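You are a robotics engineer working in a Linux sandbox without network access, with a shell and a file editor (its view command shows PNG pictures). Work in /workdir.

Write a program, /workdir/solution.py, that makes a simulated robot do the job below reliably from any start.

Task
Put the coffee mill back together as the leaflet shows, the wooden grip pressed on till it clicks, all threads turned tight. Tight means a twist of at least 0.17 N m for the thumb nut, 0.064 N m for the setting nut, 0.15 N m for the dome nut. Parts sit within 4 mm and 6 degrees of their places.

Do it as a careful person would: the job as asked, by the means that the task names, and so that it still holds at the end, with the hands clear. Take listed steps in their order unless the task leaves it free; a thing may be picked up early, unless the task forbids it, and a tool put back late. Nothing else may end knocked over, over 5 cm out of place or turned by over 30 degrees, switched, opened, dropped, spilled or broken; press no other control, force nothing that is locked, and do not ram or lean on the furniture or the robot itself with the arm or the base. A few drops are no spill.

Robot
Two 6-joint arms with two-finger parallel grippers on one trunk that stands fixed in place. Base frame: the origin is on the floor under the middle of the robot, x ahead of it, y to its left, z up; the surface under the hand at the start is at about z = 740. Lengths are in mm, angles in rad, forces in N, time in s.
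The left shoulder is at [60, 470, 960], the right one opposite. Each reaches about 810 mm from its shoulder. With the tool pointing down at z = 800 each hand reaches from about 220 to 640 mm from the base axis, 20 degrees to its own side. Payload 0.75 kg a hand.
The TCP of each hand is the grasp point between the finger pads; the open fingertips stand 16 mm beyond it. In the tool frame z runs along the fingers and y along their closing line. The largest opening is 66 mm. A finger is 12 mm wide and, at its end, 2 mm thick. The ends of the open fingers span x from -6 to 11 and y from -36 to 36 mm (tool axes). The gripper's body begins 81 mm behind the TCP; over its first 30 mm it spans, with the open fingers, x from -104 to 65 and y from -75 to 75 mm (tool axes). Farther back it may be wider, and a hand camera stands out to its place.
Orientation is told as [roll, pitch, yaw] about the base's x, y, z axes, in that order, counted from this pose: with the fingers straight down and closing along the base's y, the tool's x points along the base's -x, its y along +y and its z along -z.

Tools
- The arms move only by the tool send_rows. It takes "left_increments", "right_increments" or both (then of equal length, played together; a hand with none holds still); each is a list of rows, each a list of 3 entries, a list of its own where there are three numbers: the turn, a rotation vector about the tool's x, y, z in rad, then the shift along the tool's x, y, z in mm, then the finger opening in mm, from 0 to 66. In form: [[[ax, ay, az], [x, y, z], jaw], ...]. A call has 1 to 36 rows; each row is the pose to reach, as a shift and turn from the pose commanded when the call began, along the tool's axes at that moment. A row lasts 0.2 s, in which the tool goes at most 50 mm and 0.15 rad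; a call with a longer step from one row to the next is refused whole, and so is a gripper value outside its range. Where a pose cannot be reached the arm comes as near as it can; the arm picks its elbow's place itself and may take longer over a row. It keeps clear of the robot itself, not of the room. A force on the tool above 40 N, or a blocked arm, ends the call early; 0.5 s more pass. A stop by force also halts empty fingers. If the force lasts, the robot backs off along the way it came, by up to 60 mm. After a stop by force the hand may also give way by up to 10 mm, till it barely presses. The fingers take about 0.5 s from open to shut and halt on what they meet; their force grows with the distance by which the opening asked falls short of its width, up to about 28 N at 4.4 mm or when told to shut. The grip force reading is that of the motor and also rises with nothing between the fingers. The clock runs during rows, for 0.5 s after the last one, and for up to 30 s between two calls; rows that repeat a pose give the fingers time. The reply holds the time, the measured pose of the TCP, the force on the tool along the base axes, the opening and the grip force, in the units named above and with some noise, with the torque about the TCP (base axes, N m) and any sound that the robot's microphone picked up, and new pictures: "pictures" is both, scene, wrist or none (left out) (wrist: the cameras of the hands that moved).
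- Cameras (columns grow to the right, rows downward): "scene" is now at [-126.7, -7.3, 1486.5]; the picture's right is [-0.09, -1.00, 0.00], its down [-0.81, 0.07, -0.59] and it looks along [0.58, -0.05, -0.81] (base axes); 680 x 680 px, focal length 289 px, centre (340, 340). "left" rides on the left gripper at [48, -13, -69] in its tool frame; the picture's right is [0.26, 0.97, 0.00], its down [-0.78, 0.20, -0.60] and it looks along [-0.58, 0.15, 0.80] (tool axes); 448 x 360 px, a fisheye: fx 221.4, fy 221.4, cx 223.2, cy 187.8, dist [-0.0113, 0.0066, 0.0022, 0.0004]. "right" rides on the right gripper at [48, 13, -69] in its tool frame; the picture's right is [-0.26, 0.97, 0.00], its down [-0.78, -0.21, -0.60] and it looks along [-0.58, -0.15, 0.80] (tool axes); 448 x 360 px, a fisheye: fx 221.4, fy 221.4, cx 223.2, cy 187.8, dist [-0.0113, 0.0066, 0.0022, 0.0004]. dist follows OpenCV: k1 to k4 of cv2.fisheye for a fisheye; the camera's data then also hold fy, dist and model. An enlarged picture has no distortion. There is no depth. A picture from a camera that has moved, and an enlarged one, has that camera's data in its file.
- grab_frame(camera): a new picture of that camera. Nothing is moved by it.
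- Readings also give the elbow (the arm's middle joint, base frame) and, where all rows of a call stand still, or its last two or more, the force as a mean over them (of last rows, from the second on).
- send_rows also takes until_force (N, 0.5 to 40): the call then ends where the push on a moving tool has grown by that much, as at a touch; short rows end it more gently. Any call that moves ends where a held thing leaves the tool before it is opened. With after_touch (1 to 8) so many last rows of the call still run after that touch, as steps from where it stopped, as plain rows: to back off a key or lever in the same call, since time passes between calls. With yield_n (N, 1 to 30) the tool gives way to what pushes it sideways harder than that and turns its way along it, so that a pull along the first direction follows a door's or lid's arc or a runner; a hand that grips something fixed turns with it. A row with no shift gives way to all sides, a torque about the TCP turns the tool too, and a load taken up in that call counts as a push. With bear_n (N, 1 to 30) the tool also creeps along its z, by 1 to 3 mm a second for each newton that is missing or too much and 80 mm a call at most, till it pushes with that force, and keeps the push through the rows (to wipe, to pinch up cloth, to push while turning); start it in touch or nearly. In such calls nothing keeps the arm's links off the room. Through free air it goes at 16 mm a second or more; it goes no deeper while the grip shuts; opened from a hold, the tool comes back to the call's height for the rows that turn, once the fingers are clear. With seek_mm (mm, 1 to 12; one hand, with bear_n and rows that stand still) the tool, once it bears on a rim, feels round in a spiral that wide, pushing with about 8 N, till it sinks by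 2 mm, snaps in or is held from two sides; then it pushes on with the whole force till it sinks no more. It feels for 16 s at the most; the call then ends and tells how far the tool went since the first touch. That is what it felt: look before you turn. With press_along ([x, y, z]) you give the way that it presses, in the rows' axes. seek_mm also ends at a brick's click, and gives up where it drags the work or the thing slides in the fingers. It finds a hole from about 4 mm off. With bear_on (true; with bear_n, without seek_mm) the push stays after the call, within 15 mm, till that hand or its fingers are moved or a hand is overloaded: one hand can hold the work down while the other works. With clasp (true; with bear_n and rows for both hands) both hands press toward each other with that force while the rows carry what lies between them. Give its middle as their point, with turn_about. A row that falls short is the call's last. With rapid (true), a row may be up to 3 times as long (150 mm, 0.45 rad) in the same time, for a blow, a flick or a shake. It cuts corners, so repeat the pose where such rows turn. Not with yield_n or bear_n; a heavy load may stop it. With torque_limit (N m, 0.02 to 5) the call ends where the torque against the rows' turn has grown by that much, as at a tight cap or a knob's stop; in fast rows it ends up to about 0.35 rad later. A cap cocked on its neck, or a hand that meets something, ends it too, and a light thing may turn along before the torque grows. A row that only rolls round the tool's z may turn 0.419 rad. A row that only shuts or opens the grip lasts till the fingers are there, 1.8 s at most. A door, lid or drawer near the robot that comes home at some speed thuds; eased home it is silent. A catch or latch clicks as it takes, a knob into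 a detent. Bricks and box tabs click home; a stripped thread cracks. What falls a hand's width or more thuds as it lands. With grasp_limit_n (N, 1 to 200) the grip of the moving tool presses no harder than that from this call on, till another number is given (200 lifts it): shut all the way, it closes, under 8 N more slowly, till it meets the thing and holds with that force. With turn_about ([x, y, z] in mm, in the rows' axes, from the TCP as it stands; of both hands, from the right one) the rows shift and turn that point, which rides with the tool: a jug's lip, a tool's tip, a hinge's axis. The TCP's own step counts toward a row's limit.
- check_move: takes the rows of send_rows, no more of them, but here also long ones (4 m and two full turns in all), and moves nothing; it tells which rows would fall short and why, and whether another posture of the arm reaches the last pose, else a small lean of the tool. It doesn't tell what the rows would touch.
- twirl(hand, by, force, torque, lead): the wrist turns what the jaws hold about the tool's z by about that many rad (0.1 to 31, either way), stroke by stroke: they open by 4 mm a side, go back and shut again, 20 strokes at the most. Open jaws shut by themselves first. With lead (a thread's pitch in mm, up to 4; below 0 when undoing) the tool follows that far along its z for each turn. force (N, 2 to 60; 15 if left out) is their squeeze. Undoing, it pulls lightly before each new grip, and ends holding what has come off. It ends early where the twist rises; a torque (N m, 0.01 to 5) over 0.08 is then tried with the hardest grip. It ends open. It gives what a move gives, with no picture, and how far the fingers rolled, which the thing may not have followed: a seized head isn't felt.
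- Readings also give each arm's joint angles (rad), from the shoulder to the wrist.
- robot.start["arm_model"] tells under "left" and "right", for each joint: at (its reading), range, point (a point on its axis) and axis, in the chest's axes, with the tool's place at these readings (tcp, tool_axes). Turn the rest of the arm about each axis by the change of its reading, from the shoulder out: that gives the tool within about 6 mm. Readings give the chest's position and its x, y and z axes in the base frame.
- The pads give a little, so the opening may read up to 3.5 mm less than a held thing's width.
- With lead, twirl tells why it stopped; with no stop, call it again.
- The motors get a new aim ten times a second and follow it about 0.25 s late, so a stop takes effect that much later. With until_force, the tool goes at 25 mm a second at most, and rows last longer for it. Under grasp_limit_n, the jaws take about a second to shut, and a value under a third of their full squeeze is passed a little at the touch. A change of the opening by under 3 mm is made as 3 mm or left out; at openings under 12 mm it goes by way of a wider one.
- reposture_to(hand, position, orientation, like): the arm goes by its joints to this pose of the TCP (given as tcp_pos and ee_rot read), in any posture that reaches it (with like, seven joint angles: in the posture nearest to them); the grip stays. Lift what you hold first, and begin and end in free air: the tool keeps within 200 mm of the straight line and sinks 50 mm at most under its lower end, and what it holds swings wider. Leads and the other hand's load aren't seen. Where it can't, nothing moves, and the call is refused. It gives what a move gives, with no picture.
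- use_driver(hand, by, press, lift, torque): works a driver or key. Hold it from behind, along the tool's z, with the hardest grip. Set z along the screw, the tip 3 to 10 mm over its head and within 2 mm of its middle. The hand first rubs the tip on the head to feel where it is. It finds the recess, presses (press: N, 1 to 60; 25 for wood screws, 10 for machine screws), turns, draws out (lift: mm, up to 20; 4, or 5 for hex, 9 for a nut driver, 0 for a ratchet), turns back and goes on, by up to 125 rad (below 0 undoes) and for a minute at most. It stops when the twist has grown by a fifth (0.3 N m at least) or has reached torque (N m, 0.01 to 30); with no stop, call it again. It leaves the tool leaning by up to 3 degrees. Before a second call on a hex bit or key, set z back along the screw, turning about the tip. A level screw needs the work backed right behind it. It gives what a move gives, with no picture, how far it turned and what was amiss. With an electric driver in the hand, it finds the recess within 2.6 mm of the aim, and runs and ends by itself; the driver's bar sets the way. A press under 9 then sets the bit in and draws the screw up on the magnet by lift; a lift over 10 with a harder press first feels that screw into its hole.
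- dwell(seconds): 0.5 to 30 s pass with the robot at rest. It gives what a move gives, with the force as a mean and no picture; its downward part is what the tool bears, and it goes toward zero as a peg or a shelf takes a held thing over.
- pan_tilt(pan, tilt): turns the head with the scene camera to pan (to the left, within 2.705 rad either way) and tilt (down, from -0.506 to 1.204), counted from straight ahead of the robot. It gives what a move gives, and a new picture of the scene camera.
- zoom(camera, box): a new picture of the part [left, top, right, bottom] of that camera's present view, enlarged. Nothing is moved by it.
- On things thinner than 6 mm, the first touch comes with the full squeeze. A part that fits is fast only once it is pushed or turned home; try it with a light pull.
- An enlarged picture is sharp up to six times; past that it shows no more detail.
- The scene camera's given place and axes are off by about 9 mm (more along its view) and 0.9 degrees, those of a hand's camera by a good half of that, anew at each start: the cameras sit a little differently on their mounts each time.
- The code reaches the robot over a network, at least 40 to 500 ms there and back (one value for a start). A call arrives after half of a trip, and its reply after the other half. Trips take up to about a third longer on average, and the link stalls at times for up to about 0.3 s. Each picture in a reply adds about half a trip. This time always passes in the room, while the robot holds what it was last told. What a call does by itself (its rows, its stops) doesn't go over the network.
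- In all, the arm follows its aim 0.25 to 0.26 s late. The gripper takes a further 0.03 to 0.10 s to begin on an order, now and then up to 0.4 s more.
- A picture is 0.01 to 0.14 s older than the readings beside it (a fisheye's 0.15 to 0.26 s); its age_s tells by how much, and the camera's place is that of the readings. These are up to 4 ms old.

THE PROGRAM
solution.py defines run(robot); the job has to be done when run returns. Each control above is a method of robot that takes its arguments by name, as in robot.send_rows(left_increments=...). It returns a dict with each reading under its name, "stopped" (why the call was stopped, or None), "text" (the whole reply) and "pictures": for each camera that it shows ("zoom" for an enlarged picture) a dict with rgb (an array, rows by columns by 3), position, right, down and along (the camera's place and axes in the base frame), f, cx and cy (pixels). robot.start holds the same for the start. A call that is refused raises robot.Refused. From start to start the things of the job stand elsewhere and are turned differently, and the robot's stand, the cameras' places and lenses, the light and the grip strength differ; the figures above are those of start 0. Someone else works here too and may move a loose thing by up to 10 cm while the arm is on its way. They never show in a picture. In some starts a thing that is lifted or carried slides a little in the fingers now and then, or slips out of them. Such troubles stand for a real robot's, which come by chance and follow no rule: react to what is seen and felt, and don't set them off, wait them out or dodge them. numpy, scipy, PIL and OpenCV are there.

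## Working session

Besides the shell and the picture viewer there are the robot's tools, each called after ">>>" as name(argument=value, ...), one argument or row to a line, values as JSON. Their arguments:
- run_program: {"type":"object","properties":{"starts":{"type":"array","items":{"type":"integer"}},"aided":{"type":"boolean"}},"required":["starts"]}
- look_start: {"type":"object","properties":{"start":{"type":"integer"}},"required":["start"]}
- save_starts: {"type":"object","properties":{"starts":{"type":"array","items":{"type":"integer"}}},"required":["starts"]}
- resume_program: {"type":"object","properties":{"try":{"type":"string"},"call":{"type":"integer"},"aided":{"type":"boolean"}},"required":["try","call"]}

Start 0 reads:
t: 0.0
left_tcp_pos: [279.6, 72.8, 1044.7]
left_ee_rot: [0.019, 0.012, -0.005]
left_force: [0.6, 0.3, -0.5]
left_moment: [-0.02, 0.01, -0.01]
left_width: 66.0
left_grip_force: 0.1
left_joint angles: [1.065, 0.351, 0.0, 1.143, 0.002, 1.67, 1.058]
left_elbow: [136.9, 331.1, 1220.9]
right_tcp_pos: [308.7, -173.2, 1052.1]
right_ee_rot: [-0.017, 0.011, 0.002]
right_force: [0.1, 0.0, 0.2]
right_moment: [0.0, -0.01, 0.01]
right_width: 66.0
right_grip_force: 0.1
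right_joint angles: [0.874, 0.108, 0.0, 1.463, -0.002, 1.592, 0.873]
right_elbow: [119.0, -400.1, 1252.0]
chest position: [0.2, 0.0, 960.0]
chest axes: [[1.0, -0.0004, 0.0], [0.0004, 1.0, 0.0], [0.0, 0.0, 1.0]]
head pan, tilt: [-0.093, 0.944]
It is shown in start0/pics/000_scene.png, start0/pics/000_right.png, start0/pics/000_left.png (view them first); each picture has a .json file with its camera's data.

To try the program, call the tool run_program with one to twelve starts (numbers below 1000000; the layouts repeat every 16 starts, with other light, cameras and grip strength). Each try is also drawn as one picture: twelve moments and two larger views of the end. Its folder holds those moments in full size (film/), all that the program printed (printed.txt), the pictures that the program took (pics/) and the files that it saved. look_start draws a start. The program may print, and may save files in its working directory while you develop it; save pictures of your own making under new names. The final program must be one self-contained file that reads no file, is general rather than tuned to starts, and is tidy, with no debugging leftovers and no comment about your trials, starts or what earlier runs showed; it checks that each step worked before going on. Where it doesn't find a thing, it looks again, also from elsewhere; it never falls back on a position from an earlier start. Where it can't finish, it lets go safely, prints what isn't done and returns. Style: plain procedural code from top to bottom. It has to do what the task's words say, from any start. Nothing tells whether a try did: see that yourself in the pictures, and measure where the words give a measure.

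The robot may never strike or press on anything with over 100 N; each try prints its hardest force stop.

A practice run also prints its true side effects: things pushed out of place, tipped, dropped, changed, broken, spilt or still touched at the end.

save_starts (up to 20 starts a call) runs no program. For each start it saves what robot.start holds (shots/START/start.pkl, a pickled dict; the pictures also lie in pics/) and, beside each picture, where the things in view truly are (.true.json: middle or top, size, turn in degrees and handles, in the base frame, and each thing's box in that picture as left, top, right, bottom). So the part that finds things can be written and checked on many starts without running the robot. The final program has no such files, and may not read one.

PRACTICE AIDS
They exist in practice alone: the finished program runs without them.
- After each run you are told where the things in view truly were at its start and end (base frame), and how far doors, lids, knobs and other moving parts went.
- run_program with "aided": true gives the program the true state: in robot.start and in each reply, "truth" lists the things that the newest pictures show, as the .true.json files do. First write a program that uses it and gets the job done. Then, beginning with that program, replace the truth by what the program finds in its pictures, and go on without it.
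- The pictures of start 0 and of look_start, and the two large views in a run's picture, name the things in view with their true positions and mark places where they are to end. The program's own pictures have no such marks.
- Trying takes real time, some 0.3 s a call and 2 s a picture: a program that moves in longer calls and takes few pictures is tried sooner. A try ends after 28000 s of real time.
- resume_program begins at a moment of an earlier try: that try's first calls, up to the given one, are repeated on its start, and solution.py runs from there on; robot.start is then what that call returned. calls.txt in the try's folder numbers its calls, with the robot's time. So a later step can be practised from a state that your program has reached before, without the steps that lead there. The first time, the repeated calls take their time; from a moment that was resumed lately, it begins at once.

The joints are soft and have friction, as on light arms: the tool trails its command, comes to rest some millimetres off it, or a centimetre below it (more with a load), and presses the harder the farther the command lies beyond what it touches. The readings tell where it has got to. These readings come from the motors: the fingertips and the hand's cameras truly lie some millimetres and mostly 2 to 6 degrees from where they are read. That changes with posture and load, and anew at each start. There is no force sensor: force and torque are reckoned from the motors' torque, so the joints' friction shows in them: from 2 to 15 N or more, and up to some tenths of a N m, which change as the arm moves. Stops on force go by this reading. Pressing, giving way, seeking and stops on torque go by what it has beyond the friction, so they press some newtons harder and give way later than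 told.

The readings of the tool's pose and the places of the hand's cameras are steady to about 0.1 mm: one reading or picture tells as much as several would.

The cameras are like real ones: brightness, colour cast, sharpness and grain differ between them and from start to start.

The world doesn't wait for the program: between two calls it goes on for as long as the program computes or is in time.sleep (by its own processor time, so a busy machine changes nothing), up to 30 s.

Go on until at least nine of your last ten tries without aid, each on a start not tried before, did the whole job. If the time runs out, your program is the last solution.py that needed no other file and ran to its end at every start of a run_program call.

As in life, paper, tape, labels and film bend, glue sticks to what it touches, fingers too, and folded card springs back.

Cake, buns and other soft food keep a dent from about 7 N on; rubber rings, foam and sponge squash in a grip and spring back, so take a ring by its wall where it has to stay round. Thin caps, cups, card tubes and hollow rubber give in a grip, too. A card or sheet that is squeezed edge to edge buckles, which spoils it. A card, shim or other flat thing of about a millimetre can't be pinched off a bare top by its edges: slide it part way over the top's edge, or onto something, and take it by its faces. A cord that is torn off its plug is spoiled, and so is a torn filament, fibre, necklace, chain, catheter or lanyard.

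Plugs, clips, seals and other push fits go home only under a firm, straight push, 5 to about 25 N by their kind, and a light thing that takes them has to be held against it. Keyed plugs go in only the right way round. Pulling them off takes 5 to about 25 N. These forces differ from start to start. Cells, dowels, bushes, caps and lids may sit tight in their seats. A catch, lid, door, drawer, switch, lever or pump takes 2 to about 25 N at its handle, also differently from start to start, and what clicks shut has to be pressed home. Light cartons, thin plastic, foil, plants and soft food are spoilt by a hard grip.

```bash
cd /workdir; ls -laR . | head -50; cat start0/pics/*.json; nproc; free -g; python3 -c "import cv2,numpy,scipy;print(cv2.__version__,numpy.__version__,scipy.__version__)"
```

```text
.:
total 16
drwxr-xr-x  4 agent agent 4096 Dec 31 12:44 .
drwxr-xr-x 22 root  root  4096 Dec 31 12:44 ..
drwxr-xr-x  2 agent agent 4096 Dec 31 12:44 pics
drwxr-xr-x  3 agent agent 4096 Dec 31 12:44 start0

./pics:
total 8
drwxr-xr-x 2 agent agent 4096 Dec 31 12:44 .
drwxr-xr-x 4 agent agent 4096 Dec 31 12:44 ..

./start0:
total 12
drwxr-xr-x 3 agent agent 4096 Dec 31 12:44 .
drwxr-xr-x 4 agent agent 4096 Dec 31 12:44 ..
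drwxr-xr-x 2 agent agent 4096 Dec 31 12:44 pics

./start0/pics:
total 1248
drwxr-xr-x 2 agent agent   4096 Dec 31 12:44 .
drwxr-xr-x 3 agent agent   4096 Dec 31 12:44 ..
-rw-r--r-- 1 agent agent    271 Jan  1  1970 000_left.json
-rw-r--r-- 1 agent agent 239468 Jan  1  1970 000_left.png
-rw-r--r-- 1 agent agent    275 Jan  1  1970 000_right.json
-rw-r--r-- 1 agent agent 274677 Jan  1  1970 000_right.png
-rw-r--r-- 1 agent agent    196 Jan  1  1970 000_scene.json
-rw-r--r-- 1 agent agent 734494 Jan  1  1970 000_scene.png
{"position": [231.5, 58.9, 1114.8], "right": [-0.2497, 0.9681, 0.0215], "down": [0.7833, 0.1889, 0.5923], "along": [0.5693, 0.1648, -0.8054], "f": 221.4, "cx": 223.2, "cy": 187.8, "fy": 221.4, "dist": [-0.0113, 0.0066, 0.0022, 0.0004], "model": "fisheye", "age_s": 0.232}{"position": [261.5, -158.7, 1121.9], "right": [0.2546, 0.9668, -0.0185], "down": [0.7818, -0.1946, 0.5924], "along": [0.5692, -0.1653, -0.8054], "f": 221.4, "cx": 223.2, "cy": 187.8, "fy": 221.4, "dist": [-0.0113, 0.0066, 0.0022, 0.0004], "model": "fisheye", "age_s": 0.228}{"position": [-126.7, -7.3, 1486.5], "right": [-0.0921, -0.9957, 0.0], "down": [-0.8063, 0.0746, -0.5868], "along": [0.5843, -0.054, -0.8097], "f": 288.6, "cx": 340.0, "cy": 340.0, "age_s": 0.054}2
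               total        used        free      shared  buff/cache   available
Mem:               3           0           3           0           0           3
Swap:              0           0           0
4.12.0 2.3.5 1.16.1
```

View /workdir/start0/pics/000_scene.png

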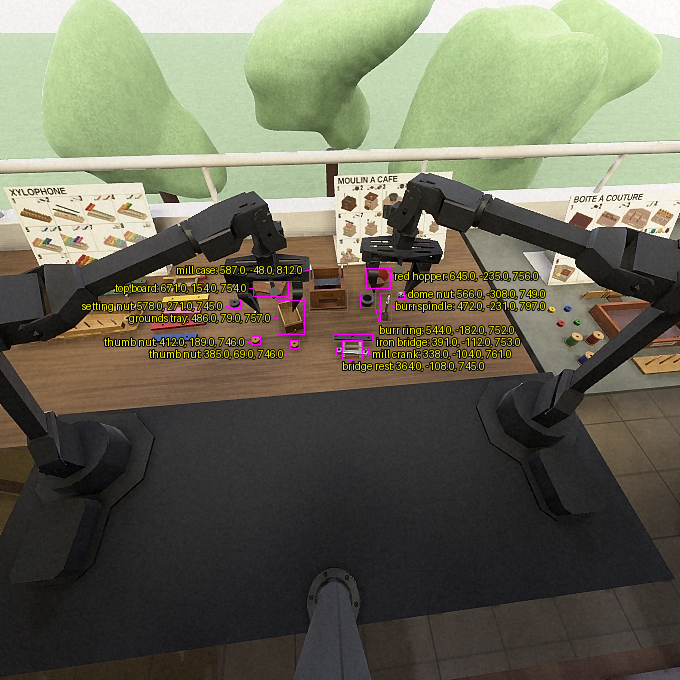

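View /workdir/start0/pics/000_right.png

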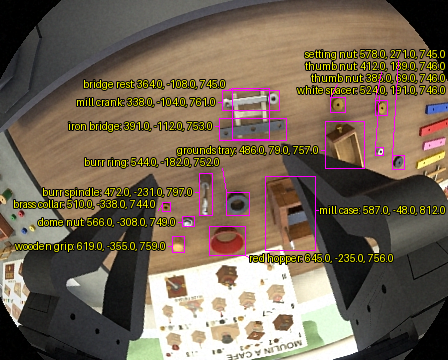

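View /workdir/start0/pics/000_left.png

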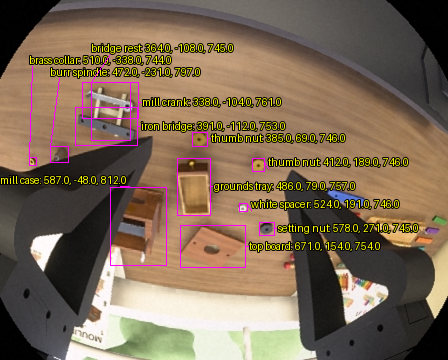

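>>> save_starts(
  starts=[0,1,2,3,4,5,6,7,8,9,10,11,12,13,14,15],
)

```text
shots/0: start.pkl, pics/000_scene.true.json, pics/000_right.true.json, pics/000_left.true.json
shots/1: start.pkl, pics/000_scene.true.json, pics/000_right.true.json, pics/000_left.true.json
shots/2: start.pkl, pics/000_scene.true.json, pics/000_right.true.json, pics/000_left.true.json
shots/3: start.pkl, pics/000_scene.true.json, pics/000_right.true.json, pics/000_left.true.json
shots/4: start.pkl, pics/000_scene.true.json, pics/000_right.true.json, pics/000_left.true.json
shots/5: start.pkl, pics/000_scene.true.json, pics/000_right.true.json, pics/000_left.true.json
shots/6: start.pkl, pics/000_scene.true.json, pics/000_right.true.json, pics/000_left.true.json
shots/7: start.pkl, pics/000_scene.true.json, pics/000_right.true.json, pics/000_left.true.json
shots/8: start.pkl, pics/000_scene.true.json, pics/000_right.true.json, pics/000_left.true.json
shots/9: start.pkl, pics/000_scene.true.json, pics/000_right.true.json, pics/000_left.true.json
shots/10: start.pkl, pics/000_scene.true.json, pics/000_right.true.json, pics/000_left.true.json
shots/11: start.pkl, pics/000_scene.true.json, pics/000_right.true.json, pics/000_left.true.json
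shots/12: start.pkl, pics/000_scene.true.json, pics/000_right.true.json, pics/000_left.true.json
shots/13: start.pkl, pics/000_scene.true.json, pics/000_right.true.json, pics/000_left.true.json
shots/14: start.pkl, pics/000_scene.true.json, pics/000_right.true.json, pics/000_left.true.json
shots/15: start.pkl, pics/000_scene.true.json, pics/000_right.true.json, pics/000_left.true.json
```

```bash
cd /workdir; ls -R shots | head -40; ls pics | head; cat shots/0/pics/*scene*.true.json; python3 -c "
import pickle
d=pickle.load(open('shots/0/start.pkl','rb'))
for k,v in d.items():
    if k!='pictures': print(k,':',v)
for k,v in d['pictures'].items(): print(k,{a:(b if a!='rgb' else b.shape) for a,b in v.items()})
"
```

```text
shots:
0
1
10
11
12
13
14
15
2
3
4
5
6
7
8
9

shots/0:
pics
start.pkl

shots/0/pics:
000_left.json
000_left.png
000_left.true.json
000_right.json
000_right.png
000_right.true.json
000_scene.json
000_scene.png
000_scene.true.json

shots/1:
pics
start.pkl

shots/1/pics:
000_left.json
000_left.png
{"time_s": 0.0, "things": [{"name": "mill case", "centre": [587.0, -48.0, 812.0], "size": [128.0, 128.0, 144.0], "yaw": -91.0, "tilt": 0, "foot_top_z": [740.0, 884.0], "box": [309, 263, 347, 311]}, {"name": "grounds tray", "centre": [486.0, 79.0, 757.0], "size": [58.0, 123.0, 34.0], "yaw": -75.0, "tilt": 0, "foot_top_z": [740.0, 774.0], "box": [277, 300, 304, 334]}, {"name": "top board", "centre": [671.0, 154.0, 754.0], "size": [124.0, 124.0, 8.0], "yaw": -108.0, "tilt": 0, "foot_top_z": [750.0, 758.0], "box": [253, 281, 288, 296]}, {"name": "burr ring", "centre": [544.0, -182.0, 752.0], "size": [52.0, 52.0, 25.0], "yaw": -63.0, "tilt": 0, "foot_top_z": [740.0, 765.0], "box": [360, 293, 375, 307]}, {"name": "burr spindle", "centre": [472.0, -231.0, 797.0], "size":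 [28.0, 28.0, 113.0], "yaw": -118.0, "tilt": 0, "foot_top_z": [740.0, 853.0], "box": [380, 293, 391, 321]}, {"name": "red hopper", "centre": [645.0, -235.0, 756.0], "size": [86.0, 86.0, 32.0], "yaw": -97.0, "tilt": 0, "foot_top_z": [740.0, 772.0], "box": [366, 268, 390, 288]}, {"name": "iron bridge", "centre": [391.0, -112.0, 753.0], "size": [122.0, 18.0, 6.0], "yaw": -98.0, "tilt": 0, "foot_top_z": [750.0, 756.0], "box": [333, 334, 372, 341]}, {"name": "white spacer", "centre": [524.0, 191.0, 746.0], "size": [16.0, 16.0, 12.0], "yaw": -58.0, "tilt": 0, "foot_top_z": [740.0, 752.0]}, {"name": "mill crank", "centre": [338.0, -104.0, 761.0], "size": [97.0, 19.0, 22.0], "yaw": -98.0, "tilt": 0, "foot_top_z": [750.0, 772.0], "box": [336, 347, 368, 355]}, {"name": "brass collar", "centre": [510.0, -338.0, 744.0], "size": [18.0, 18.0, 8.0], "yaw": -81.0, "tilt": 0, "foot_top_z": [740.0, 748.0]}, {"name": "thumb nut", "centre": [385.0, 69.0, 746.0], "size": [25.0, 25.0, 13.0], "yaw": -109.0, "tilt": 0, "foot_top_z": [740.0, 753.0], "box": [290, 340, 299, 348]}, {"name": "thumb nut", "centre": [412.0, 189.0, 746.0], "size": [25.0, 25.0, 13.0], "yaw": -99.0, "tilt": 0, "foot_top_z": [740.0, 753.0], "box": [251, 336, 260, 344]}, {"name": "setting nut", "centre": [578.0, 271.0, 745.0], "size": [34.0, 34.0, 10.0], "yaw": -91.0, "tilt": 0, "foot_top_z": [740.0, 750.0], "box": [229, 299, 240, 308]}, {"name": "dome nut", "centre": [566.0, -308.0, 749.0], "size": [25.0, 25.0, 19.0], "yaw": -69.0, "tilt": 0, "foot_top_z": [740.0, 759.0], "box": [397, 291, 404, 298]}, {"name": "wooden grip", "centre": [619.0, -355.0, 759.0], "size": [28.0, 28.0, 38.0], "yaw": -96.0, "tilt": 0, "foot_top_z": [740.0, 778.0]}, {"name": "bridge rest", "centre": [364.0, -108.0, 745.0], "size": [58.0, 85.0, 10.0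], "yaw": -98.0, "tilt": 0, "foot_top_z": [740.0, 750.0], "box": [342, 340, 362, 359]}]}stopped : None
text : t: 0.0
left_tcp_pos: [279.6, 72.8, 1044.7]
left_ee_rot: [0.019, 0.012, -0.005]
left_force: [0.6, 0.3, -0.5]
left_moment: [-0.02, 0.01, -0.01]
left_width: 66.0
left_grip_force: 0.1
left_joint angles: [1.065, 0.351, 0.0, 1.143, 0.002, 1.67, 1.058]
left_elbow: [136.9, 331.1, 1220.9]
right_tcp_pos: [308.7, -173.2, 1052.1]
right_ee_rot: [-0.017, 0.011, 0.002]
right_force: [0.1, 0.0, 0.2]
right_moment: [0.0, -0.01, 0.01]
right_width: 66.0
right_grip_force: 0.1
right_joint angles: [0.874, 0.108, 0.0, 1.463, -0.002, 1.592, 0.873]
right_elbow: [119.0, -400.1, 1252.0]
chest position: [0.2, 0.0, 960.0]
chest axes: [[1.0, -0.0004, 0.0], [0.0004, 1.0, 0.0], [0.0, 0.0, 1.0]]
head pan, tilt: [-0.093, 0.944]
t : 0.0
left_tcp_pos : [279.6, 72.8, 1044.7]
left_ee_rot : [0.019, 0.012, -0.005]
left_force : [0.6, 0.3, -0.5]
left_moment : [-0.02, 0.01, -0.01]
left_width : 66.0
left_grip_force : 0.1
left_joint angles : [1.065, 0.351, 0.0, 1.143, 0.002, 1.67, 1.058]
left_elbow : [136.9, 331.1, 1220.9]
right_tcp_pos : [308.7, -173.2, 1052.1]
right_ee_rot : [-0.017, 0.011, 0.002]
right_force : [0.1, 0.0, 0.2]
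right_moment : [0.0, -0.01, 0.01]
right_width : 66.0
right_grip_force : 0.1
right_joint angles : [0.874, 0.108, 0.0, 1.463, -0.002, 1.592, 0.873]
right_elbow : [119.0, -400.1, 1252.0]
chest position : [0.2, 0.0, 960.0]
chest axes : [[1.0, -0.0004, 0.0], [0.0004, 1.0, 0.0], [0.0, 0.0, 1.0]]
head pan, tilt : [-0.093, 0.944]
arm_model : {'left': {'at': [1.06483, 0.35099, 0.0, 1.14267, 0.00175, 1.6708, 1.05837], 'range': [[-3.05433, 3.05433], [-1.81514, 1.22173], [0.0, 0.0], [0.03491, 3.10669], [-3.05433, 3.05433], [-1.8326, 2.19911], [-3.05433, 3.05433]], 'point': [[60.0, 470.0, -48.1], [60.0, 470.0, 0.0], [60.0, 470.0, 0.0], [137.1, 330.9, 261.2], [233.8, 156.4, 276.6], [282.1, 69.2, 284.3], [280.8, 71.2, 179.6]], 'axis': [[0.0, 0.0, -1.0], [0.8747, 0.4847, 0.0], [0.0, 0.0, 0.0], [0.8747, 0.4847, 0.0], [-0.4833, 0.8721, -0.077], [0.8747, 0.4846, -0.0018], [0.0126, -0.0192, 0.9997]], 'slides': [False, False, False, False, False, False, False], 'tcp': [279.7, 73.1, 84.6], 'tool_axes': [[-0.9999, 0.0056, 0.0119], [0.0059, 0.9998, 0.0191], [-0.0118, 0.0192, -0.9997]]}, 'right': {'at': [0.87511, 0.10821, 0.0, 1.46276, -0.00192, 1.59157, 0.87232], 'range': [[-3.05433, 3.05433], [-1.81514, 1.22173], [0.0, 0.0], [0.03491, 3.10669], [-3.05433, 3.05433], [-1.8326, 2.19911], [-3.05433, 3.05433]], 'point': [[60.0, -470.0, -48.0], [60.0, -470.0, 0.0], [60.0, -470.0, 0.0], [118.7, -399.7, 291.8], [246.9, -246.2, 291.8], [311.0, -169.4, 291.8], [309.7, -171.2, 187.1]], 'axis': [[0.0, 0.0, 1.0], [-0.7676, 0.6409, 0.0], [0.0, 0.0, 0.0], [-0.7676, 0.6409, 0.0], [0.6409, 0.7676, -0.0001], [-0.7676, 0.6409, -0.0018], [-0.0119, -0.0172, -0.9998]], 'slides': [False, False, False, False, False, False, False], 'tcp': [308.7, -172.8, 92.1], 'tool_axes': [[-0.9999, -0.0019, 0.0112], [-0.0021, 0.9999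, -0.0171], [-0.0111, -0.0172, -0.9998]]}}
scene {'position': array([-126.7,   -7.3, 1486.5]), 'right': array([-0.0921, -0.9957,  0.    ]), 'down': array([-0.8063,  0.0746, -0.5868]), 'along': array([ 0.5843, -0.054 , -0.8097]), 'f': 288.6, 'cx': 340.0, 'cy': 340.0, 'age_s': 0.054, 'rgb': (680, 680, 3)}
right {'position': array([ 261.5, -158.7, 1121.9]), 'right': array([ 0.2546,  0.9668, -0.0185]), 'down': array([ 0.7818, -0.1946,  0.5924]), 'along': array([ 0.5692, -0.1653, -0.8054]), 'f': 221.4, 'cx': 223.2, 'cy': 187.8, 'fy': 221.4, 'dist': array([-0.0113,  0.0066,  0.0022,  0.0004]), 'model': 'fisheye', 'age_s': 0.228, 'rgb': (360, 448, 3)}
left {'position': array([ 231.5,   58.9, 1114.8]), 'right': array([-0.2497,  0.9681,  0.0215]), 'down': array([0.7833, 0.1889, 0.5923]), 'along': array([ 0.5693,  0.1648, -0.8054]), 'f': 221.4, 'cx': 223.2, 'cy': 187.8, 'fy': 221.4, 'dist': array([-0.0113,  0.0066,  0.0022,  0.0004]), 'model': 'fisheye', 'age_s': 0.232, 'rgb': (360, 448, 3)}
```

```bash
cd /workdir; cat > /tmp/t.py <<'E'
import json,glob,pickle
for s in range(16):
    T={}
    for f in glob.glob(f'shots/{s}/pics/*.true.json'):
        for t in json.load(open(f))['things']:
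            T[(t['name'],tuple(t['centre']))]=t
    d=pickle.load(open(f'shots/{s}/start.pkl','rb'))
    print('---',s,d['left_tcp_pos'],d['right_tcp_pos'],d['chest position'],d['head pan, tilt'],d['pictures']['scene']['position'],d['pictures']['scene']['f'])
    print('; '.join(f"{k[0]} {[int(v) for v in t['centre']]} {[int(v) for v in t['size']]} y{t['yaw']:.0f}" for k,t in sorted(T.items())))
E
python3 /tmp/t.py
```

```text
--- 0 [279.6, 72.8, 1044.7] [308.7, -173.2, 1052.1] [0.2, 0.0, 960.0] [-0.093, 0.944] [-126.7   -7.3 1486.5] 288.6
brass collar [510, -338, 744] [18, 18, 8] y-81; bridge rest [364, -108, 745] [58, 85, 10] y-98; burr ring [544, -182, 752] [52, 52, 25] y-63; burr spindle [472, -231, 797] [28, 28, 113] y-118; dome nut [566, -308, 749] [25, 25, 19] y-69; grounds tray [486, 79, 757] [58, 123, 34] y-75; iron bridge [391, -112, 753] [122, 18, 6] y-98; mill case [587, -48, 812] [128, 128, 144] y-91; mill crank [338, -104, 761] [97, 19, 22] y-98; red hopper [645, -235, 756] [86, 86, 32] y-97; setting nut [578, 271, 745] [34, 34, 10] y-91; thumb nut [385, 69, 746] [25, 25, 13] y-109; thumb nut [412, 189, 746] [25, 25, 13] y-99; top board [671, 154, 754] [124, 124, 8] y-108; white spacer [524, 191, 746] [16, 16, 12] y-58; wooden grip [619, -355, 759] [28, 28, 38] y-96
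--- 1 [338.1, 103.5, 1035.1] [309.2, -171.7, 1103.3] [0.1, 0.1, 959.9] [-0.04, 0.813] [-118.3   -3.6 1497.4] 339.1
brass collar [462, -251, 744] [18, 18, 8] y-98; bridge rest [391, -136, 745] [58, 85, 10] y-99; burr ring [531, -198, 752] [52, 52, 25] y-88; burr spindle [490, -138, 797] [28, 28, 113] y-92; dome nut [552, -293, 749] [25, 25, 19] y-67; grounds tray [433, 22, 757] [58, 123, 34] y-96; iron bridge [417, -140, 753] [122, 18, 6] y-99; mill case [631, -57, 812] [128, 128, 144] y-97; mill crank [364, -131, 761] [97, 19, 22] y-99; red hopper [648, -217, 756] [86, 86, 32] y-101; setting nut [610, 271, 745] [34, 34, 10] y-105; thumb nut [400, 142, 746] [25, 25, 13] y-90; thumb nut [506, 246, 746] [25, 25, 13] y-57; top board [702, 142, 754] [124, 124, 8] y-65; white spacer [492, 95, 746] [16, 16, 12] y-60; wooden grip [643, -317, 759] [28, 28, 38] y-92
--- 2 [335.4, 112.2, 1030.7] [425.2, -311.4, 1031.3] [-0.0, 0.1, 960.0] [-0.03, 0.819] [-118.5   -2.6 1497.1] 312.1
brass collar [466, -366, 744] [18, 18, 8] y-89; bridge rest [471, -112, 745] [58, 85, 10] y-96; burr ring [575, -182, 752] [52, 52, 25] y-120; burr spindle [554, -264, 797] [28, 28, 113] y-82; dome nut [445, -201, 749] [25, 25, 19] y-108; grounds tray [397, 10, 757] [58, 123, 34] y-90; iron bridge [498, -115, 753] [122, 18, 6] y-96; mill case [613, -54, 812] [128, 128, 144] y-96; mill crank [444, -109, 761] [97, 19, 22] y-96; red hopper [676, -207, 756] [86, 86, 32] y-84; setting nut [552, 274, 745] [34, 34, 10] y-106; thumb nut [331, 108, 746] [25, 25, 13] y-122; thumb nut [426, 77, 746] [25, 25, 13] y-59; top board [652, 161, 754] [124, 124, 8] y-74; white spacer [551, 168, 746] [16, 16, 12] y-92; wooden grip [578, -352, 759] [28, 28, 38] y-110
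--- 3 [343.6, 79.2, 975.0] [350.4, -228.4, 1062.3] [-0.0, 0.1, 960.1] [0.04, 0.96] [-127.7    3.3 1485.1] 279.4
brass collar [414, -328, 744] [18, 18, 8] y-66; bridge rest [468, -161, 745] [58, 85, 10] y-62; burr ring [574, -189, 752] [52, 52, 25] y-89; burr spindle [578, -248, 797] [28, 28, 113] y-74; dome nut [568, -348, 749] [25, 25, 19] y-77; grounds tray [484, 92, 757] [58, 123, 34] y-81; iron bridge [492, -149, 753] [122, 18, 6] y-62; mill case [645, -58, 812] [128, 128, 144] y-100; mill crank [444, -173, 761] [97, 19, 22] y-62; red hopper [672, -227, 756] [86, 86, 32] y-94; setting nut [526, 248, 745] [34, 34, 10] y-71; thumb nut [429, 261, 746] [25, 25, 13] y-58; thumb nut [588, 244, 746] [25, 25, 13] y-98; top board [660, 106, 754] [124, 124, 8] y-85; white spacer [524, 161, 746] [16, 16, 12] y-100; wooden grip [577, -299, 759] [28, 28, 38] y-69
--- 4 [343.3, 83.0, 1004.2] [358.3, -214.5, 1016.4] [0.0, 0.2, 960.0] [0.038, 0.99] [-129.7    3.  1482.8] 268.4
brass collar [465, -308, 744] [18, 18, 8] y-78; bridge rest [425, -201, 745] [58, 85, 10] y-123; burr ring [482, -67, 752] [52, 52, 25] y-74; burr spindle [568, -271, 797] [28, 28, 113] y-84; dome nut [627, -378, 749] [25, 25, 19] y-73; grounds tray [451, 58, 757] [58, 123, 34] y-60; iron bridge [448, -215, 753] [122, 18, 6] y-123; mill case [645, -56, 812] [128, 128, 144] y-79; mill crank [402, -185, 761] [97, 19, 22] y-123; red hopper [657, -211, 756] [86, 86, 32] y-65; setting nut [595, 153, 745] [34, 34, 10] y-96; thumb nut [446, 259, 746] [25, 25, 13] y-91; thumb nut [545, 232, 746] [25, 25, 13] y-67; top board [705, 136, 754] [124, 124, 8] y-94; white spacer [502, 156, 746] [16, 16, 12] y-85; wooden grip [695, -347, 759] [28, 28, 38] y-81
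--- 5 [285.6, 45.9, 1040.1] [336.5, -247.6, 1088.1] [0.1, 0.0, 960.0] [-0.054, 0.916] [-124.7   -4.4 1488.6] 314.2
brass collar [472, -351, 744] [18, 18, 8] y-109; bridge rest [465, -111, 745] [58, 85, 10] y-108; burr ring [577, -184, 752] [52, 52, 25] y-90; burr spindle [479, -235, 797] [28, 28, 113] y-106; dome nut [548, -251, 749] [25, 25, 19] y-102; grounds tray [435, 67, 757] [58, 123, 34] y-114; iron bridge [491, -119, 753] [122, 18, 6] y-108; mill case [639, -63, 812] [128, 128, 144] y-84; mill crank [439, -102, 761] [97, 19, 22] y-108; red hopper [667, -211, 756] [86, 86, 32] y-86; setting nut [586, 274, 745] [34, 34, 10] y-104; thumb nut [517, 202, 746] [25, 25, 13] y-91; thumb nut [566, 139, 746] [25, 25, 13] y-68; top board [674, 113, 754] [124, 124, 8] y-96; white spacer [574, 78, 746] [16, 16, 12] y-97; wooden grip [589, -340, 759] [28, 28, 38] y-101
--- 6 [350.2, 46.8, 1024.4] [367.9, -252.4, 1023.6] [-0.0, 0.1, 959.9] [0.066, 0.674] [-111.2    6.5 1510.5] 260.0
brass collar [564, -404, 744] [18, 18, 8] y-124; bridge rest [405, -177, 745] [58, 85, 10] y-56; burr ring [538, -196, 752] [52, 52, 25] y-70; burr spindle [521, -269, 797] [28, 28, 113] y-58; dome nut [518, -325, 749] [25, 25, 19] y-59; grounds tray [462, 29, 757] [58, 123, 34] y-84; iron bridge [427, -162, 753] [122, 18, 6] y-56; mill case [658, -57, 812] [128, 128, 144] y-92; mill crank [382, -192, 761] [97, 19, 22] y-56; red hopper [641, -196, 756] [86, 86, 32] y-77; setting nut [591, 182, 745] [34, 34, 10] y-74; thumb nut [396, 98, 746] [25, 25, 13] y-122; thumb nut [550, 247, 746] [25, 25, 13] y-84; top board [692, 156, 754] [124, 124, 8] y-88; white spacer [459, 127, 746] [16, 16, 12] y-79; wooden grip [653, -345, 759] [28, 28, 38] y-81
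--- 7 [284.5, 49.8, 1039.5] [355.4, -219.3, 1042.1] [0.0, -0.0, 959.8] [-0.194, 0.932] [-127.2  -15.7 1487.3] 303.4
brass collar [546, -251, 744] [18, 18, 8] y-87; bridge rest [433, -199, 745] [58, 85, 10] y-81; burr ring [541, -180, 752] [52, 52, 25] y-93; burr spindle [586, -254, 797] [28, 28, 113] y-100; dome nut [551, -338, 749] [25, 25, 19] y-80; grounds tray [426, -20, 757] [58, 123, 34] y-82; iron bridge [459, -195, 753] [122, 18, 6] y-81; mill case [647, -65, 812] [128, 128, 144] y-94; mill crank [406, -202, 761] [97, 19, 22] y-81; red hopper [672, -222, 756] [86, 86, 32] y-74; setting nut [557, 146, 745] [34, 34, 10] y-108; thumb nut [328, 146, 746] [25, 25, 13] y-54; thumb nut [565, 256, 746] [25, 25, 13] y-85; top board [679, 136, 754] [124, 124, 8] y-60; white spacer [536, 55, 746] [16, 16, 12] y-104; wooden grip [704, -336, 759] [28, 28, 38] y-85
--- 8 [344.5, 76.0, 1010.7] [343.3, -238.0, 1043.1] [0.1, 0.0, 960.0] [-0.098, 0.859] [-121.4   -8.3 1493.5] 268.0
brass collar [589, -382, 744] [18, 18, 8] y-82; bridge rest [472, -210, 745] [58, 85, 10] y-112; burr ring [573, -178, 752] [52, 52, 25] y-86; burr spindle [595, -263, 797] [28, 28, 113] y-79; dome nut [419, -307, 749] [25, 25, 19] y-114; grounds tray [472, 68, 757] [58, 123, 34] y-96; iron bridge [497, -220, 753] [122, 18, 6] y-112; mill case [578, -54, 812] [128, 128, 144] y-97; mill crank [448, -199, 761] [97, 19, 22] y-112; red hopper [675, -202, 756] [86, 86, 32] y-89; setting nut [610, 268, 745] [34, 34, 10] y-80; thumb nut [394, 150, 746] [25, 25, 13] y-121; thumb nut [433, 222, 746] [25, 25, 13] y-109; top board [646, 149, 754] [124, 124, 8] y-73; white spacer [472, 163, 746] [16, 16, 12] y-63; wooden grip [517, -325, 759] [28, 28, 38] y-93
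--- 9 [331.6, 123.7, 1019.8] [292.9, -747.9, 1030.8] [-0.0, -0.1, 959.9] [-0.169, 0.867] [-122.6  -14.4 1492.8] 349.6
brass collar [517, -272, 744] [18, 18, 8] y-97; burr ring [573, -170, 752] [52, 52, 25] y-111; burr spindle [566, -247, 797] [28, 28, 113] y-126; dome nut [446, -229, 749] [25, 25, 19] y-98; grounds tray [482, 36, 757] [58, 123, 34] y-108; iron bridge [411, -118, 753] [122, 18, 6] y-78; mill case [648, -47, 812] [128, 128, 144] y-96; mill crank [358, -128, 761] [97, 19, 22] y-78; red hopper [679, -197, 756] [86, 86, 32] y-91; red wound bobbin [390, -810, 746] [21, 21, 12] y-90; setting nut [540, 234, 745] [34, 34, 10] y-55; thumb nut [371, 39, 746] [25, 25, 13] y-59; thumb nut [438, 173, 746] [25, 25, 13] y-93; top board [643, 123, 754] [124, 124, 8] y-80; white spacer [441, 122, 746] [16, 16, 12] y-88; wooden grip [543, -333, 759] [28, 28, 38] y-68
--- 10 [346.6, 63.6, 974.5] [313.4, -164.3, 1099.3] [0.0, 0.0, 960.0] [-0.187, 0.892] [-124.4  -15.6 1490.7] 253.8
brass collar [482, -323, 744] [18, 18, 8] y-109; bridge rest [398, -177, 745] [58, 85, 10] y-115; burr ring [573, -211, 752] [52, 52, 25] y-76; burr spindle [502, -219, 797] [28, 28, 113] y-106; dome nut [605, -363, 749] [25, 25, 19] y-63; grounds tray [400, -29, 757] [58, 123, 34] y-77; iron bridge [422, -189, 753] [122, 18, 6] y-115; mill case [625, -56, 812] [128, 128, 144] y-96; mill crank [374, -165, 761] [97, 19, 22] y-115; red hopper [669, -239, 756] [86, 86, 32] y-92; setting nut [533, 255, 745] [34, 34, 10] y-84; thumb nut [466, 263, 746] [25, 25, 13] y-88; thumb nut [477, 92, 746] [25, 25, 13] y-67; top board [680, 160, 754] [124, 124, 8] y-70; white spacer [483, 168, 746] [16, 16, 12] y-109; wooden grip [658, -339, 759] [28, 28, 38] y-89
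--- 11 [345.5, 71.5, 975.4] [405.4, -233.5, 1006.0] [0.0, -0.1, 960.1] [-0.091, 0.855] [-121.    -7.9 1493.8] 340.0
brass collar [339, -269, 744] [18, 18, 8] y-102; bridge rest [428, -174, 745] [58, 85, 10] y-67; burr ring [579, -222, 752] [52, 52, 25] y-75; burr spindle [517, -133, 797] [28, 28, 113] y-85; dome nut [458, -271, 749] [25, 25, 19] y-57; grounds tray [438, 64, 757] [58, 123, 34] y-65; iron bridge [453, -163, 753] [122, 18, 6] y-67; mill case [617, -63, 812] [128, 128, 144] y-90; mill crank [403, -184, 761] [97, 19, 22] y-67; red hopper [682, -190, 756] [86, 86, 32] y-93; setting nut [621, 253, 745] [34, 34, 10] y-110; thumb nut [410, 191, 746] [25, 25, 13] y-87; thumb nut [509, 242, 746] [25, 25, 13] y-84; top board [685, 107, 754] [124, 124, 8] y-120; white spacer [468, 163, 746] [16, 16, 12] y-106; wooden grip [636, -303, 759] [28, 28, 38] y-116
--- 12 [344.7, 75.3, 975.9] [302.8, -182.5, 1093.7] [0.1, 0.2, 960.0] [-0.197, 0.782] [-118.2  -17.6 1500.4] 293.3
brass collar [516, -356, 744] [18, 18, 8] y-99; bridge rest [463, -157, 745] [58, 85, 10] y-95; burr ring [580, -210, 752] [52, 52, 25] y-63; burr spindle [542, -276, 797] [28, 28, 113] y-98; dome nut [571, -349, 749] [25, 25, 19] y-95; grounds tray [410, 35, 757] [58, 123, 34] y-56; iron bridge [490, -160, 753] [122, 18, 6] y-95; mill case [645, -52, 812] [128, 128, 144] y-80; mill crank [436, -154, 761] [97, 19, 22] y-95; red hopper [678, -191, 756] [86, 86, 32] y-92; setting nut [534, 273, 745] [34, 34, 10] y-93; thumb nut [380, 164, 746] [25, 25, 13] y-91; thumb nut [561, 175, 746] [25, 25, 13] y-94; top board [692, 123, 754] [124, 124, 8] y-82; white spacer [528, 121, 746] [16, 16, 12] y-86; wooden grip [619, -285, 759] [28, 28, 38] y-108
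--- 13 [343.6, 84.0, 1037.8] [366.7, -199.4, 1040.3] [-0.0, 0.1, 960.0] [-0.037, 0.756] [-115.1   -3.2 1502.7] 336.7
brass collar [543, -291, 744] [18, 18, 8] y-79; bridge rest [395, -162, 745] [58, 85, 10] y-67; burr ring [566, -176, 752] [52, 52, 25] y-87; burr spindle [529, -248, 797] [28, 28, 113] y-77; dome nut [587, -330, 749] [25, 25, 19] y-102; grounds tray [519, 76, 757] [58, 123, 34] y-87; iron bridge [420, -151, 753] [122, 18, 6] y-67; mill case [570, -51, 812] [128, 128, 144] y-103; mill crank [370, -172, 761] [97, 19, 22] y-67; red hopper [667, -223, 756] [86, 86, 32] y-71; setting nut [506, 236, 745] [34, 34, 10] y-110; thumb nut [379, 190, 746] [25, 25, 13] y-91; thumb nut [561, 226, 746] [25, 25, 13] y-62; top board [687, 134, 754] [124, 124, 8] y-65; white spacer [557, 154, 746] [16, 16, 12] y-106; wooden grip [633, -323, 759] [28, 28, 38] y-83
--- 14 [282.9, 58.3, 1058.7] [404.3, -231.3, 1018.6] [0.1, -0.1, 960.1] [-0.051, 0.885] [-122.7   -4.3 1491.4] 307.3
brass collar [466, -351, 744] [18, 18, 8] y-92; bridge rest [473, -143, 745] [58, 85, 10] y-93; burr ring [572, -187, 752] [52, 52, 25] y-92; burr spindle [527, -268, 797] [28, 28, 113] y-115; dome nut [578, -332, 749] [25, 25, 19] y-126; grounds tray [498, 39, 757] [58, 123, 34] y-84; iron bridge [500, -144, 753] [122, 18, 6] y-93; mill case [652, -39, 812] [128, 128, 144] y-86; mill crank [446, -140, 761] [97, 19, 22] y-93; red hopper [665, -229, 756] [86, 86, 32] y-104; setting nut [531, 252, 745] [34, 34, 10] y-112; thumb nut [461, 175, 746] [25, 25, 13] y-103; thumb nut [537, 115, 746] [25, 25, 13] y-123; top board [696, 151, 754] [124, 124, 8] y-122; white spacer [388, 99, 746] [16, 16, 12] y-64; wooden grip [705, -348, 759] [28, 28, 38] y-76
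--- 15 [286.0, 44.9, 1056.6] [296.0, -194.5, 1105.2] [-0.1, -0.2, 960.0] [0.002, 0.813] [-1.1820e+02  1.0000e-01  1.4975e+03] 341.5
brass collar [347, -253, 744] [18, 18, 8] y-97; bridge rest [426, -226, 745] [58, 85, 10] y-103; burr ring [575, -175, 752] [52, 52, 25] y-90; burr spindle [554, -241, 797] [28, 28, 113] y-116; dome nut [514, -297, 749] [25, 25, 19] y-80; grounds tray [442, 9, 757] [58, 123, 34] y-113; iron bridge [453, -232, 753] [122, 18, 6] y-103; mill case [617, -62, 812] [128, 128, 144] y-82; mill crank [400, -219, 761] [97, 19, 22] y-103; red hopper [670, -235, 756] [86, 86, 32] y-88; setting nut [542, 208, 745] [34, 34, 10] y-64; thumb nut [364, 103, 746] [25, 25, 13] y-90; thumb nut [399, 149, 746] [25, 25, 13] y-72; top board [687, 150, 754] [124, 124, 8] y-61; white spacer [485, 194, 746] [16, 16, 12] y-97; wooden grip [686, -319, 759] [28, 28, 38] y-93
```

```bash
cd /workdir; python3 -c "
import cv2,numpy as np
ims=[cv2.imread(f'shots/{s}/pics/000_scene.png')[150:400,140:540] for s in range(16)]
cv2.imwrite('/tmp/a.png',np.vstack([np.hstack(ims[i*4:i*4+4]) for i in range(4)]))
"
```

```text
(no output)
```

View /tmp/a.png

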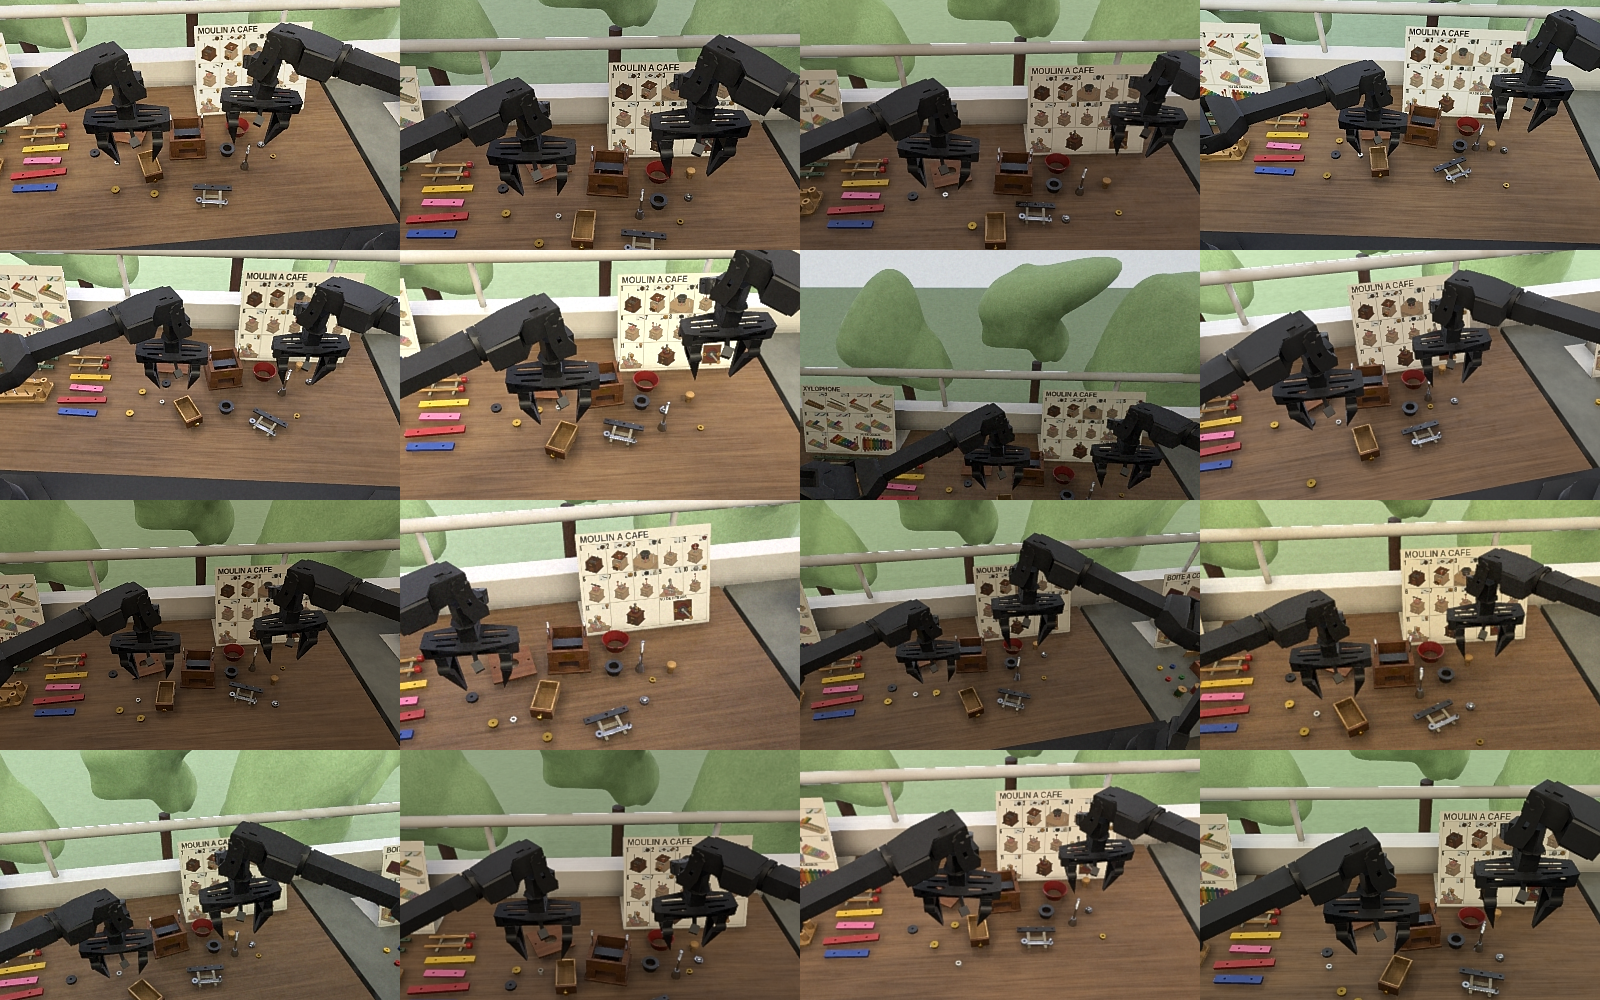

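```bash
cd /workdir; cat > solution.py <<'E'
import numpy as np, cv2
def run(robot):
    def z(name,cam,box):
        r=robot.zoom(camera=cam,box=box)
        p=r['pictures']['zoom']
        print(name,{k:(v if k!='rgb' else v.shape) for k,v in p.items()}); print(r['text'][:300])
        cv2.imwrite(name+'.png',p['rgb'][:,:,::-1])
    z('leaf','scene',[310,165,460,295])
    z('leaf1','scene',[315,180,385,250])
    z('leaf2','scene',[380,175,455,250])
    z('leaf3','scene',[315,220,390,295])
    z('leaf4','scene',[380,215,455,290])
    z('parts','scene',[200,230,440,410])
    z('case','scene',[270,260,345,335])
    z('rightparts','scene',[330,265,425,360])
    z('leftparts','scene',[200,290,310,400])
    z('rest','scene',[310,335,390,415])
E
```

```text
(no output)
```

>>> run_program(
  starts=[9],
  aided=true,
)

```text
start 9: the program ran to its end; ended at 2 s after 10 calls; force stops 0; side effects: none; picture: runs/002_start9/film.png
truly, at the start (base frame, mm): mill case middle [648.0, -47.0, 812.0], turned -96.0 degrees; grounds tray middle [482.0, 36.0, 757.0], turned -108.0 degrees; top board middle [643.0, 123.0, 754.0], turned -80.0 degrees; burr ring middle [573.0, -170.0, 752.0], turned -111.0 degrees; burr spindle middle [566.0, -247.0, 797.0], turned -126.0 degrees; red hopper middle [679.0, -197.0, 756.0], turned -91.0 degrees; iron bridge middle [411.0, -118.0, 753.0], turned -78.0 degrees; white spacer middle [441.0, 122.0, 746.0], turned -88.0 degrees; mill crank middle [358.0, -128.0, 761.0], turned -78.0 degrees; brass collar middle [517.0, -272.0, 744.0], turned -97.0 degrees; thumb nut middle [371.0, 39.0, 746.0], turned -59.0 degrees; thumb nut middle [438.0, 173.0, 746.0], turned -93.0 degrees; setting nut middle [540.0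, 234.0, 745.0], turned -55.0 degrees; dome nut middle [446.0, -229.0, 749.0], turned -98.0 degrees; wooden grip middle [543.0, -333.0, 759.0], turned -68.0 degrees; red wound bobbin middle [390.0, -810.0, 746.0], turned -90.0 degrees
truly, at the end (base frame, mm): mill case middle [648.0, -47.0, 812.0], turned -96.0 degrees; grounds tray middle [482.0, 36.0, 757.0], turned -108.0 degrees; top board middle [643.0, 123.0, 754.0], turned -80.0 degrees; burr ring middle [573.0, -170.0, 752.0], turned -111.0 degrees; burr spindle middle [566.0, -247.0, 797.0], turned -126.0 degrees; red hopper middle [679.0, -197.0, 756.0], turned -91.0 degrees; iron bridge middle [411.0, -118.0, 753.0], turned -78.0 degrees; white spacer middle [441.0, 122.0, 746.0], turned -88.0 degrees; mill crank middle [358.0, -128.0, 761.0], turned -78.0 degrees; brass collar middle [517.0, -272.0, 744.0], turned -97.0 degrees; thumb nut middle [371.0, 39.0, 746.0], turned -59.0 degrees; thumb nut middle [438.0, 173.0, 746.0], turned -93.0 degrees; setting nut middle [540.0, 234.0, 745.0], turned -55.0 degrees; dome nut middle [446.0, -229.0, 749.0], turned -98.0 degrees; wooden grip middle [543.0, -333.0, 759.0], turned -68.0 degrees; red wound bobbin middle [390.0, -810.0, 746.0], turned -90.0 degrees
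 and cy of its own
leaf2 {'position': array([-122.6,  -14.4, 1492.8]), 'right': array([-0.1682, -0.9858,  0.    ]), 'down': array([-0.7518,  0.1282, -0.6468]), 'along': array([ 0.6376, -0.1088, -0.7626]), 'f': 3169.5, 'cx': -362.7, 'cy': 1496.0, 'age_s': 0.028, 'rgb': (680, 680, 3)}
9.07 times; it has an f, cx and cy of its own
leaf3 {'position': array([-122.6,  -14.4, 1492.8]), 'right': array([-0.1682, -0.9858,  0.    ]), 'down': array([-0.7518,  0.1282, -0.6468]), 'along': array([ 0.6376, -0.1088, -0.7626]), 'f': 3169.5, 'cx': 226.7, 'cy': 1088.0, 'age_s': 0.051, 'rgb': (680, 680, 3)}
9.07 times; it has an f, cx and cy of its own
leaf4 {'position': array([-122.6,  -14.4, 1492.8]), 'right': array([-0.1682, -0.9858,  0.    ]), 'down': array([-0.7518,  0.1282, -0.6468]), 'along': array([ 0.6376, -0.1088, -0.7626]), 'f': 3169.5, 'cx': -362.7, 'cy': 1133.3, 'age_s': 0.031, 'rgb': (680, 680, 3)}
9.07 times; it has an f, cx and cy of its own
parts {'position': array([-122.6,  -14.4, 1492.8]), 'right': array([-0.1682, -0.9858,  0.    ]), 'down': array([-0.7518,  0.1283, -0.6468]), 'along': array([ 0.6376, -0.1088, -0.7626]), 'f': 990.5, 'cx': 396.7, 'cy': 396.7, 'age_s': 0.044, 'rgb': (680, 680, 3)}
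2.83 times; it has an f, cx and cy of its own
case {'position': array([-122.6,  -14.4, 1492.8]), 'right': array([-0.1682, -0.9858,  0.    ]), 'down': array([-0.7518,  0.1283, -0.6468]), 'along': array([ 0.6376, -0.1088, -0.7626]), 'f': 3169.5, 'cx': 634.7, 'cy': 725.3, 'age_s': 0.034, 'rgb': (680, 680, 3)}
9.07 times; it has an f, cx and cy of its own
rightparts {'position': array([-122.6,  -14.4, 1492.8]), 'right': array([-0.1682, -0.9858,  0.    ]), 'down': array([-0.7518,  0.1283, -0.6468]), 'along': array([ 0.6376, -0.1088, -0.7626]), 'f': 2502.2, 'cx': 71.6, 'cy': 536.8, 'age_s': 0.047, 'rgb': (680, 680, 3)}
7.16 times; it has an f, cx and cy of its own
leftparts {'position': array([-122.6,  -14.4, 1492.8]), 'right': array([-0.1682, -0.9858,  0.    ]), 'down': array([-0.7518,  0.1283, -0.6468]), 'along': array([ 0.6376, -0.1088, -0.7626]), 'f': 2161.0, 'cx': 865.5, 'cy': 309.1, 'age_s': 0.037, 'rgb': (680, 680, 3)}
6.18 times; it has an f, cx and cy of its own
rest {'position': array([-122.6,  -14.4, 1492.8]), 'right': array([-0.1682, -0.9858,  0.    ]), 'down': array([-0.7518,  0.1283, -0.6468]), 'along': array([ 0.6376, -0.1088, -0.7626]), 'f': 2971.4, 'cx': 255.0, 'cy': 42.5, 'age_s': 0.051, 'rgb': (680, 680, 3)}
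8.50 times; it has an f, cx and cy of its own
```

```bash
cd /workdir; ls -R runs/002_start9 | head -60; cd runs/002_start9; python3 -c "
import cv2,numpy as np
r=cv2.imread
cv2.imwrite('/tmp/a.png',np.vstack([np.hstack([r('leaf1.png'),r('leaf2.png')]),np.hstack([r('leaf3.png'),r('leaf4.png')])]))
cv2.imwrite('/tmp/b.png',np.vstack([np.hstack([r('case.png'),r('rightparts.png')]),np.hstack([r('leftparts.png'),r('rest.png')])]))
"
```

```text
runs/002_start9:
calls.txt
case.png
film
film.png
leaf.png
leaf1.png
leaf2.png
leaf3.png
leaf4.png
leftparts.png
parts.png
pics
printed.txt
rest.png
rightparts.png
solution.py

runs/002_start9/film:
00_0s.png
01_0s.png
02_0s.png
03_0s.png
04_0s.png
05_0s.png
06_2s.png
07_2s.png
08_2s.png
09_2s.png
10_2s.png
11_2s.png

runs/002_start9/pics:
000_left.json
000_left.png
000_right.json
000_right.png
000_scene.json
000_scene.png
001_zoom.json
001_zoom.png
002_zoom.json
002_zoom.png
003_zoom.json
003_zoom.png
004_zoom.json
004_zoom.png
005_zoom.json
005_zoom.png
006_zoom.json
006_zoom.png
007_zoom.json
007_zoom.png
008_zoom.json
008_zoom.png
009_zoom.json
009_zoom.png
010_zoom.json
010_zoom.png
```

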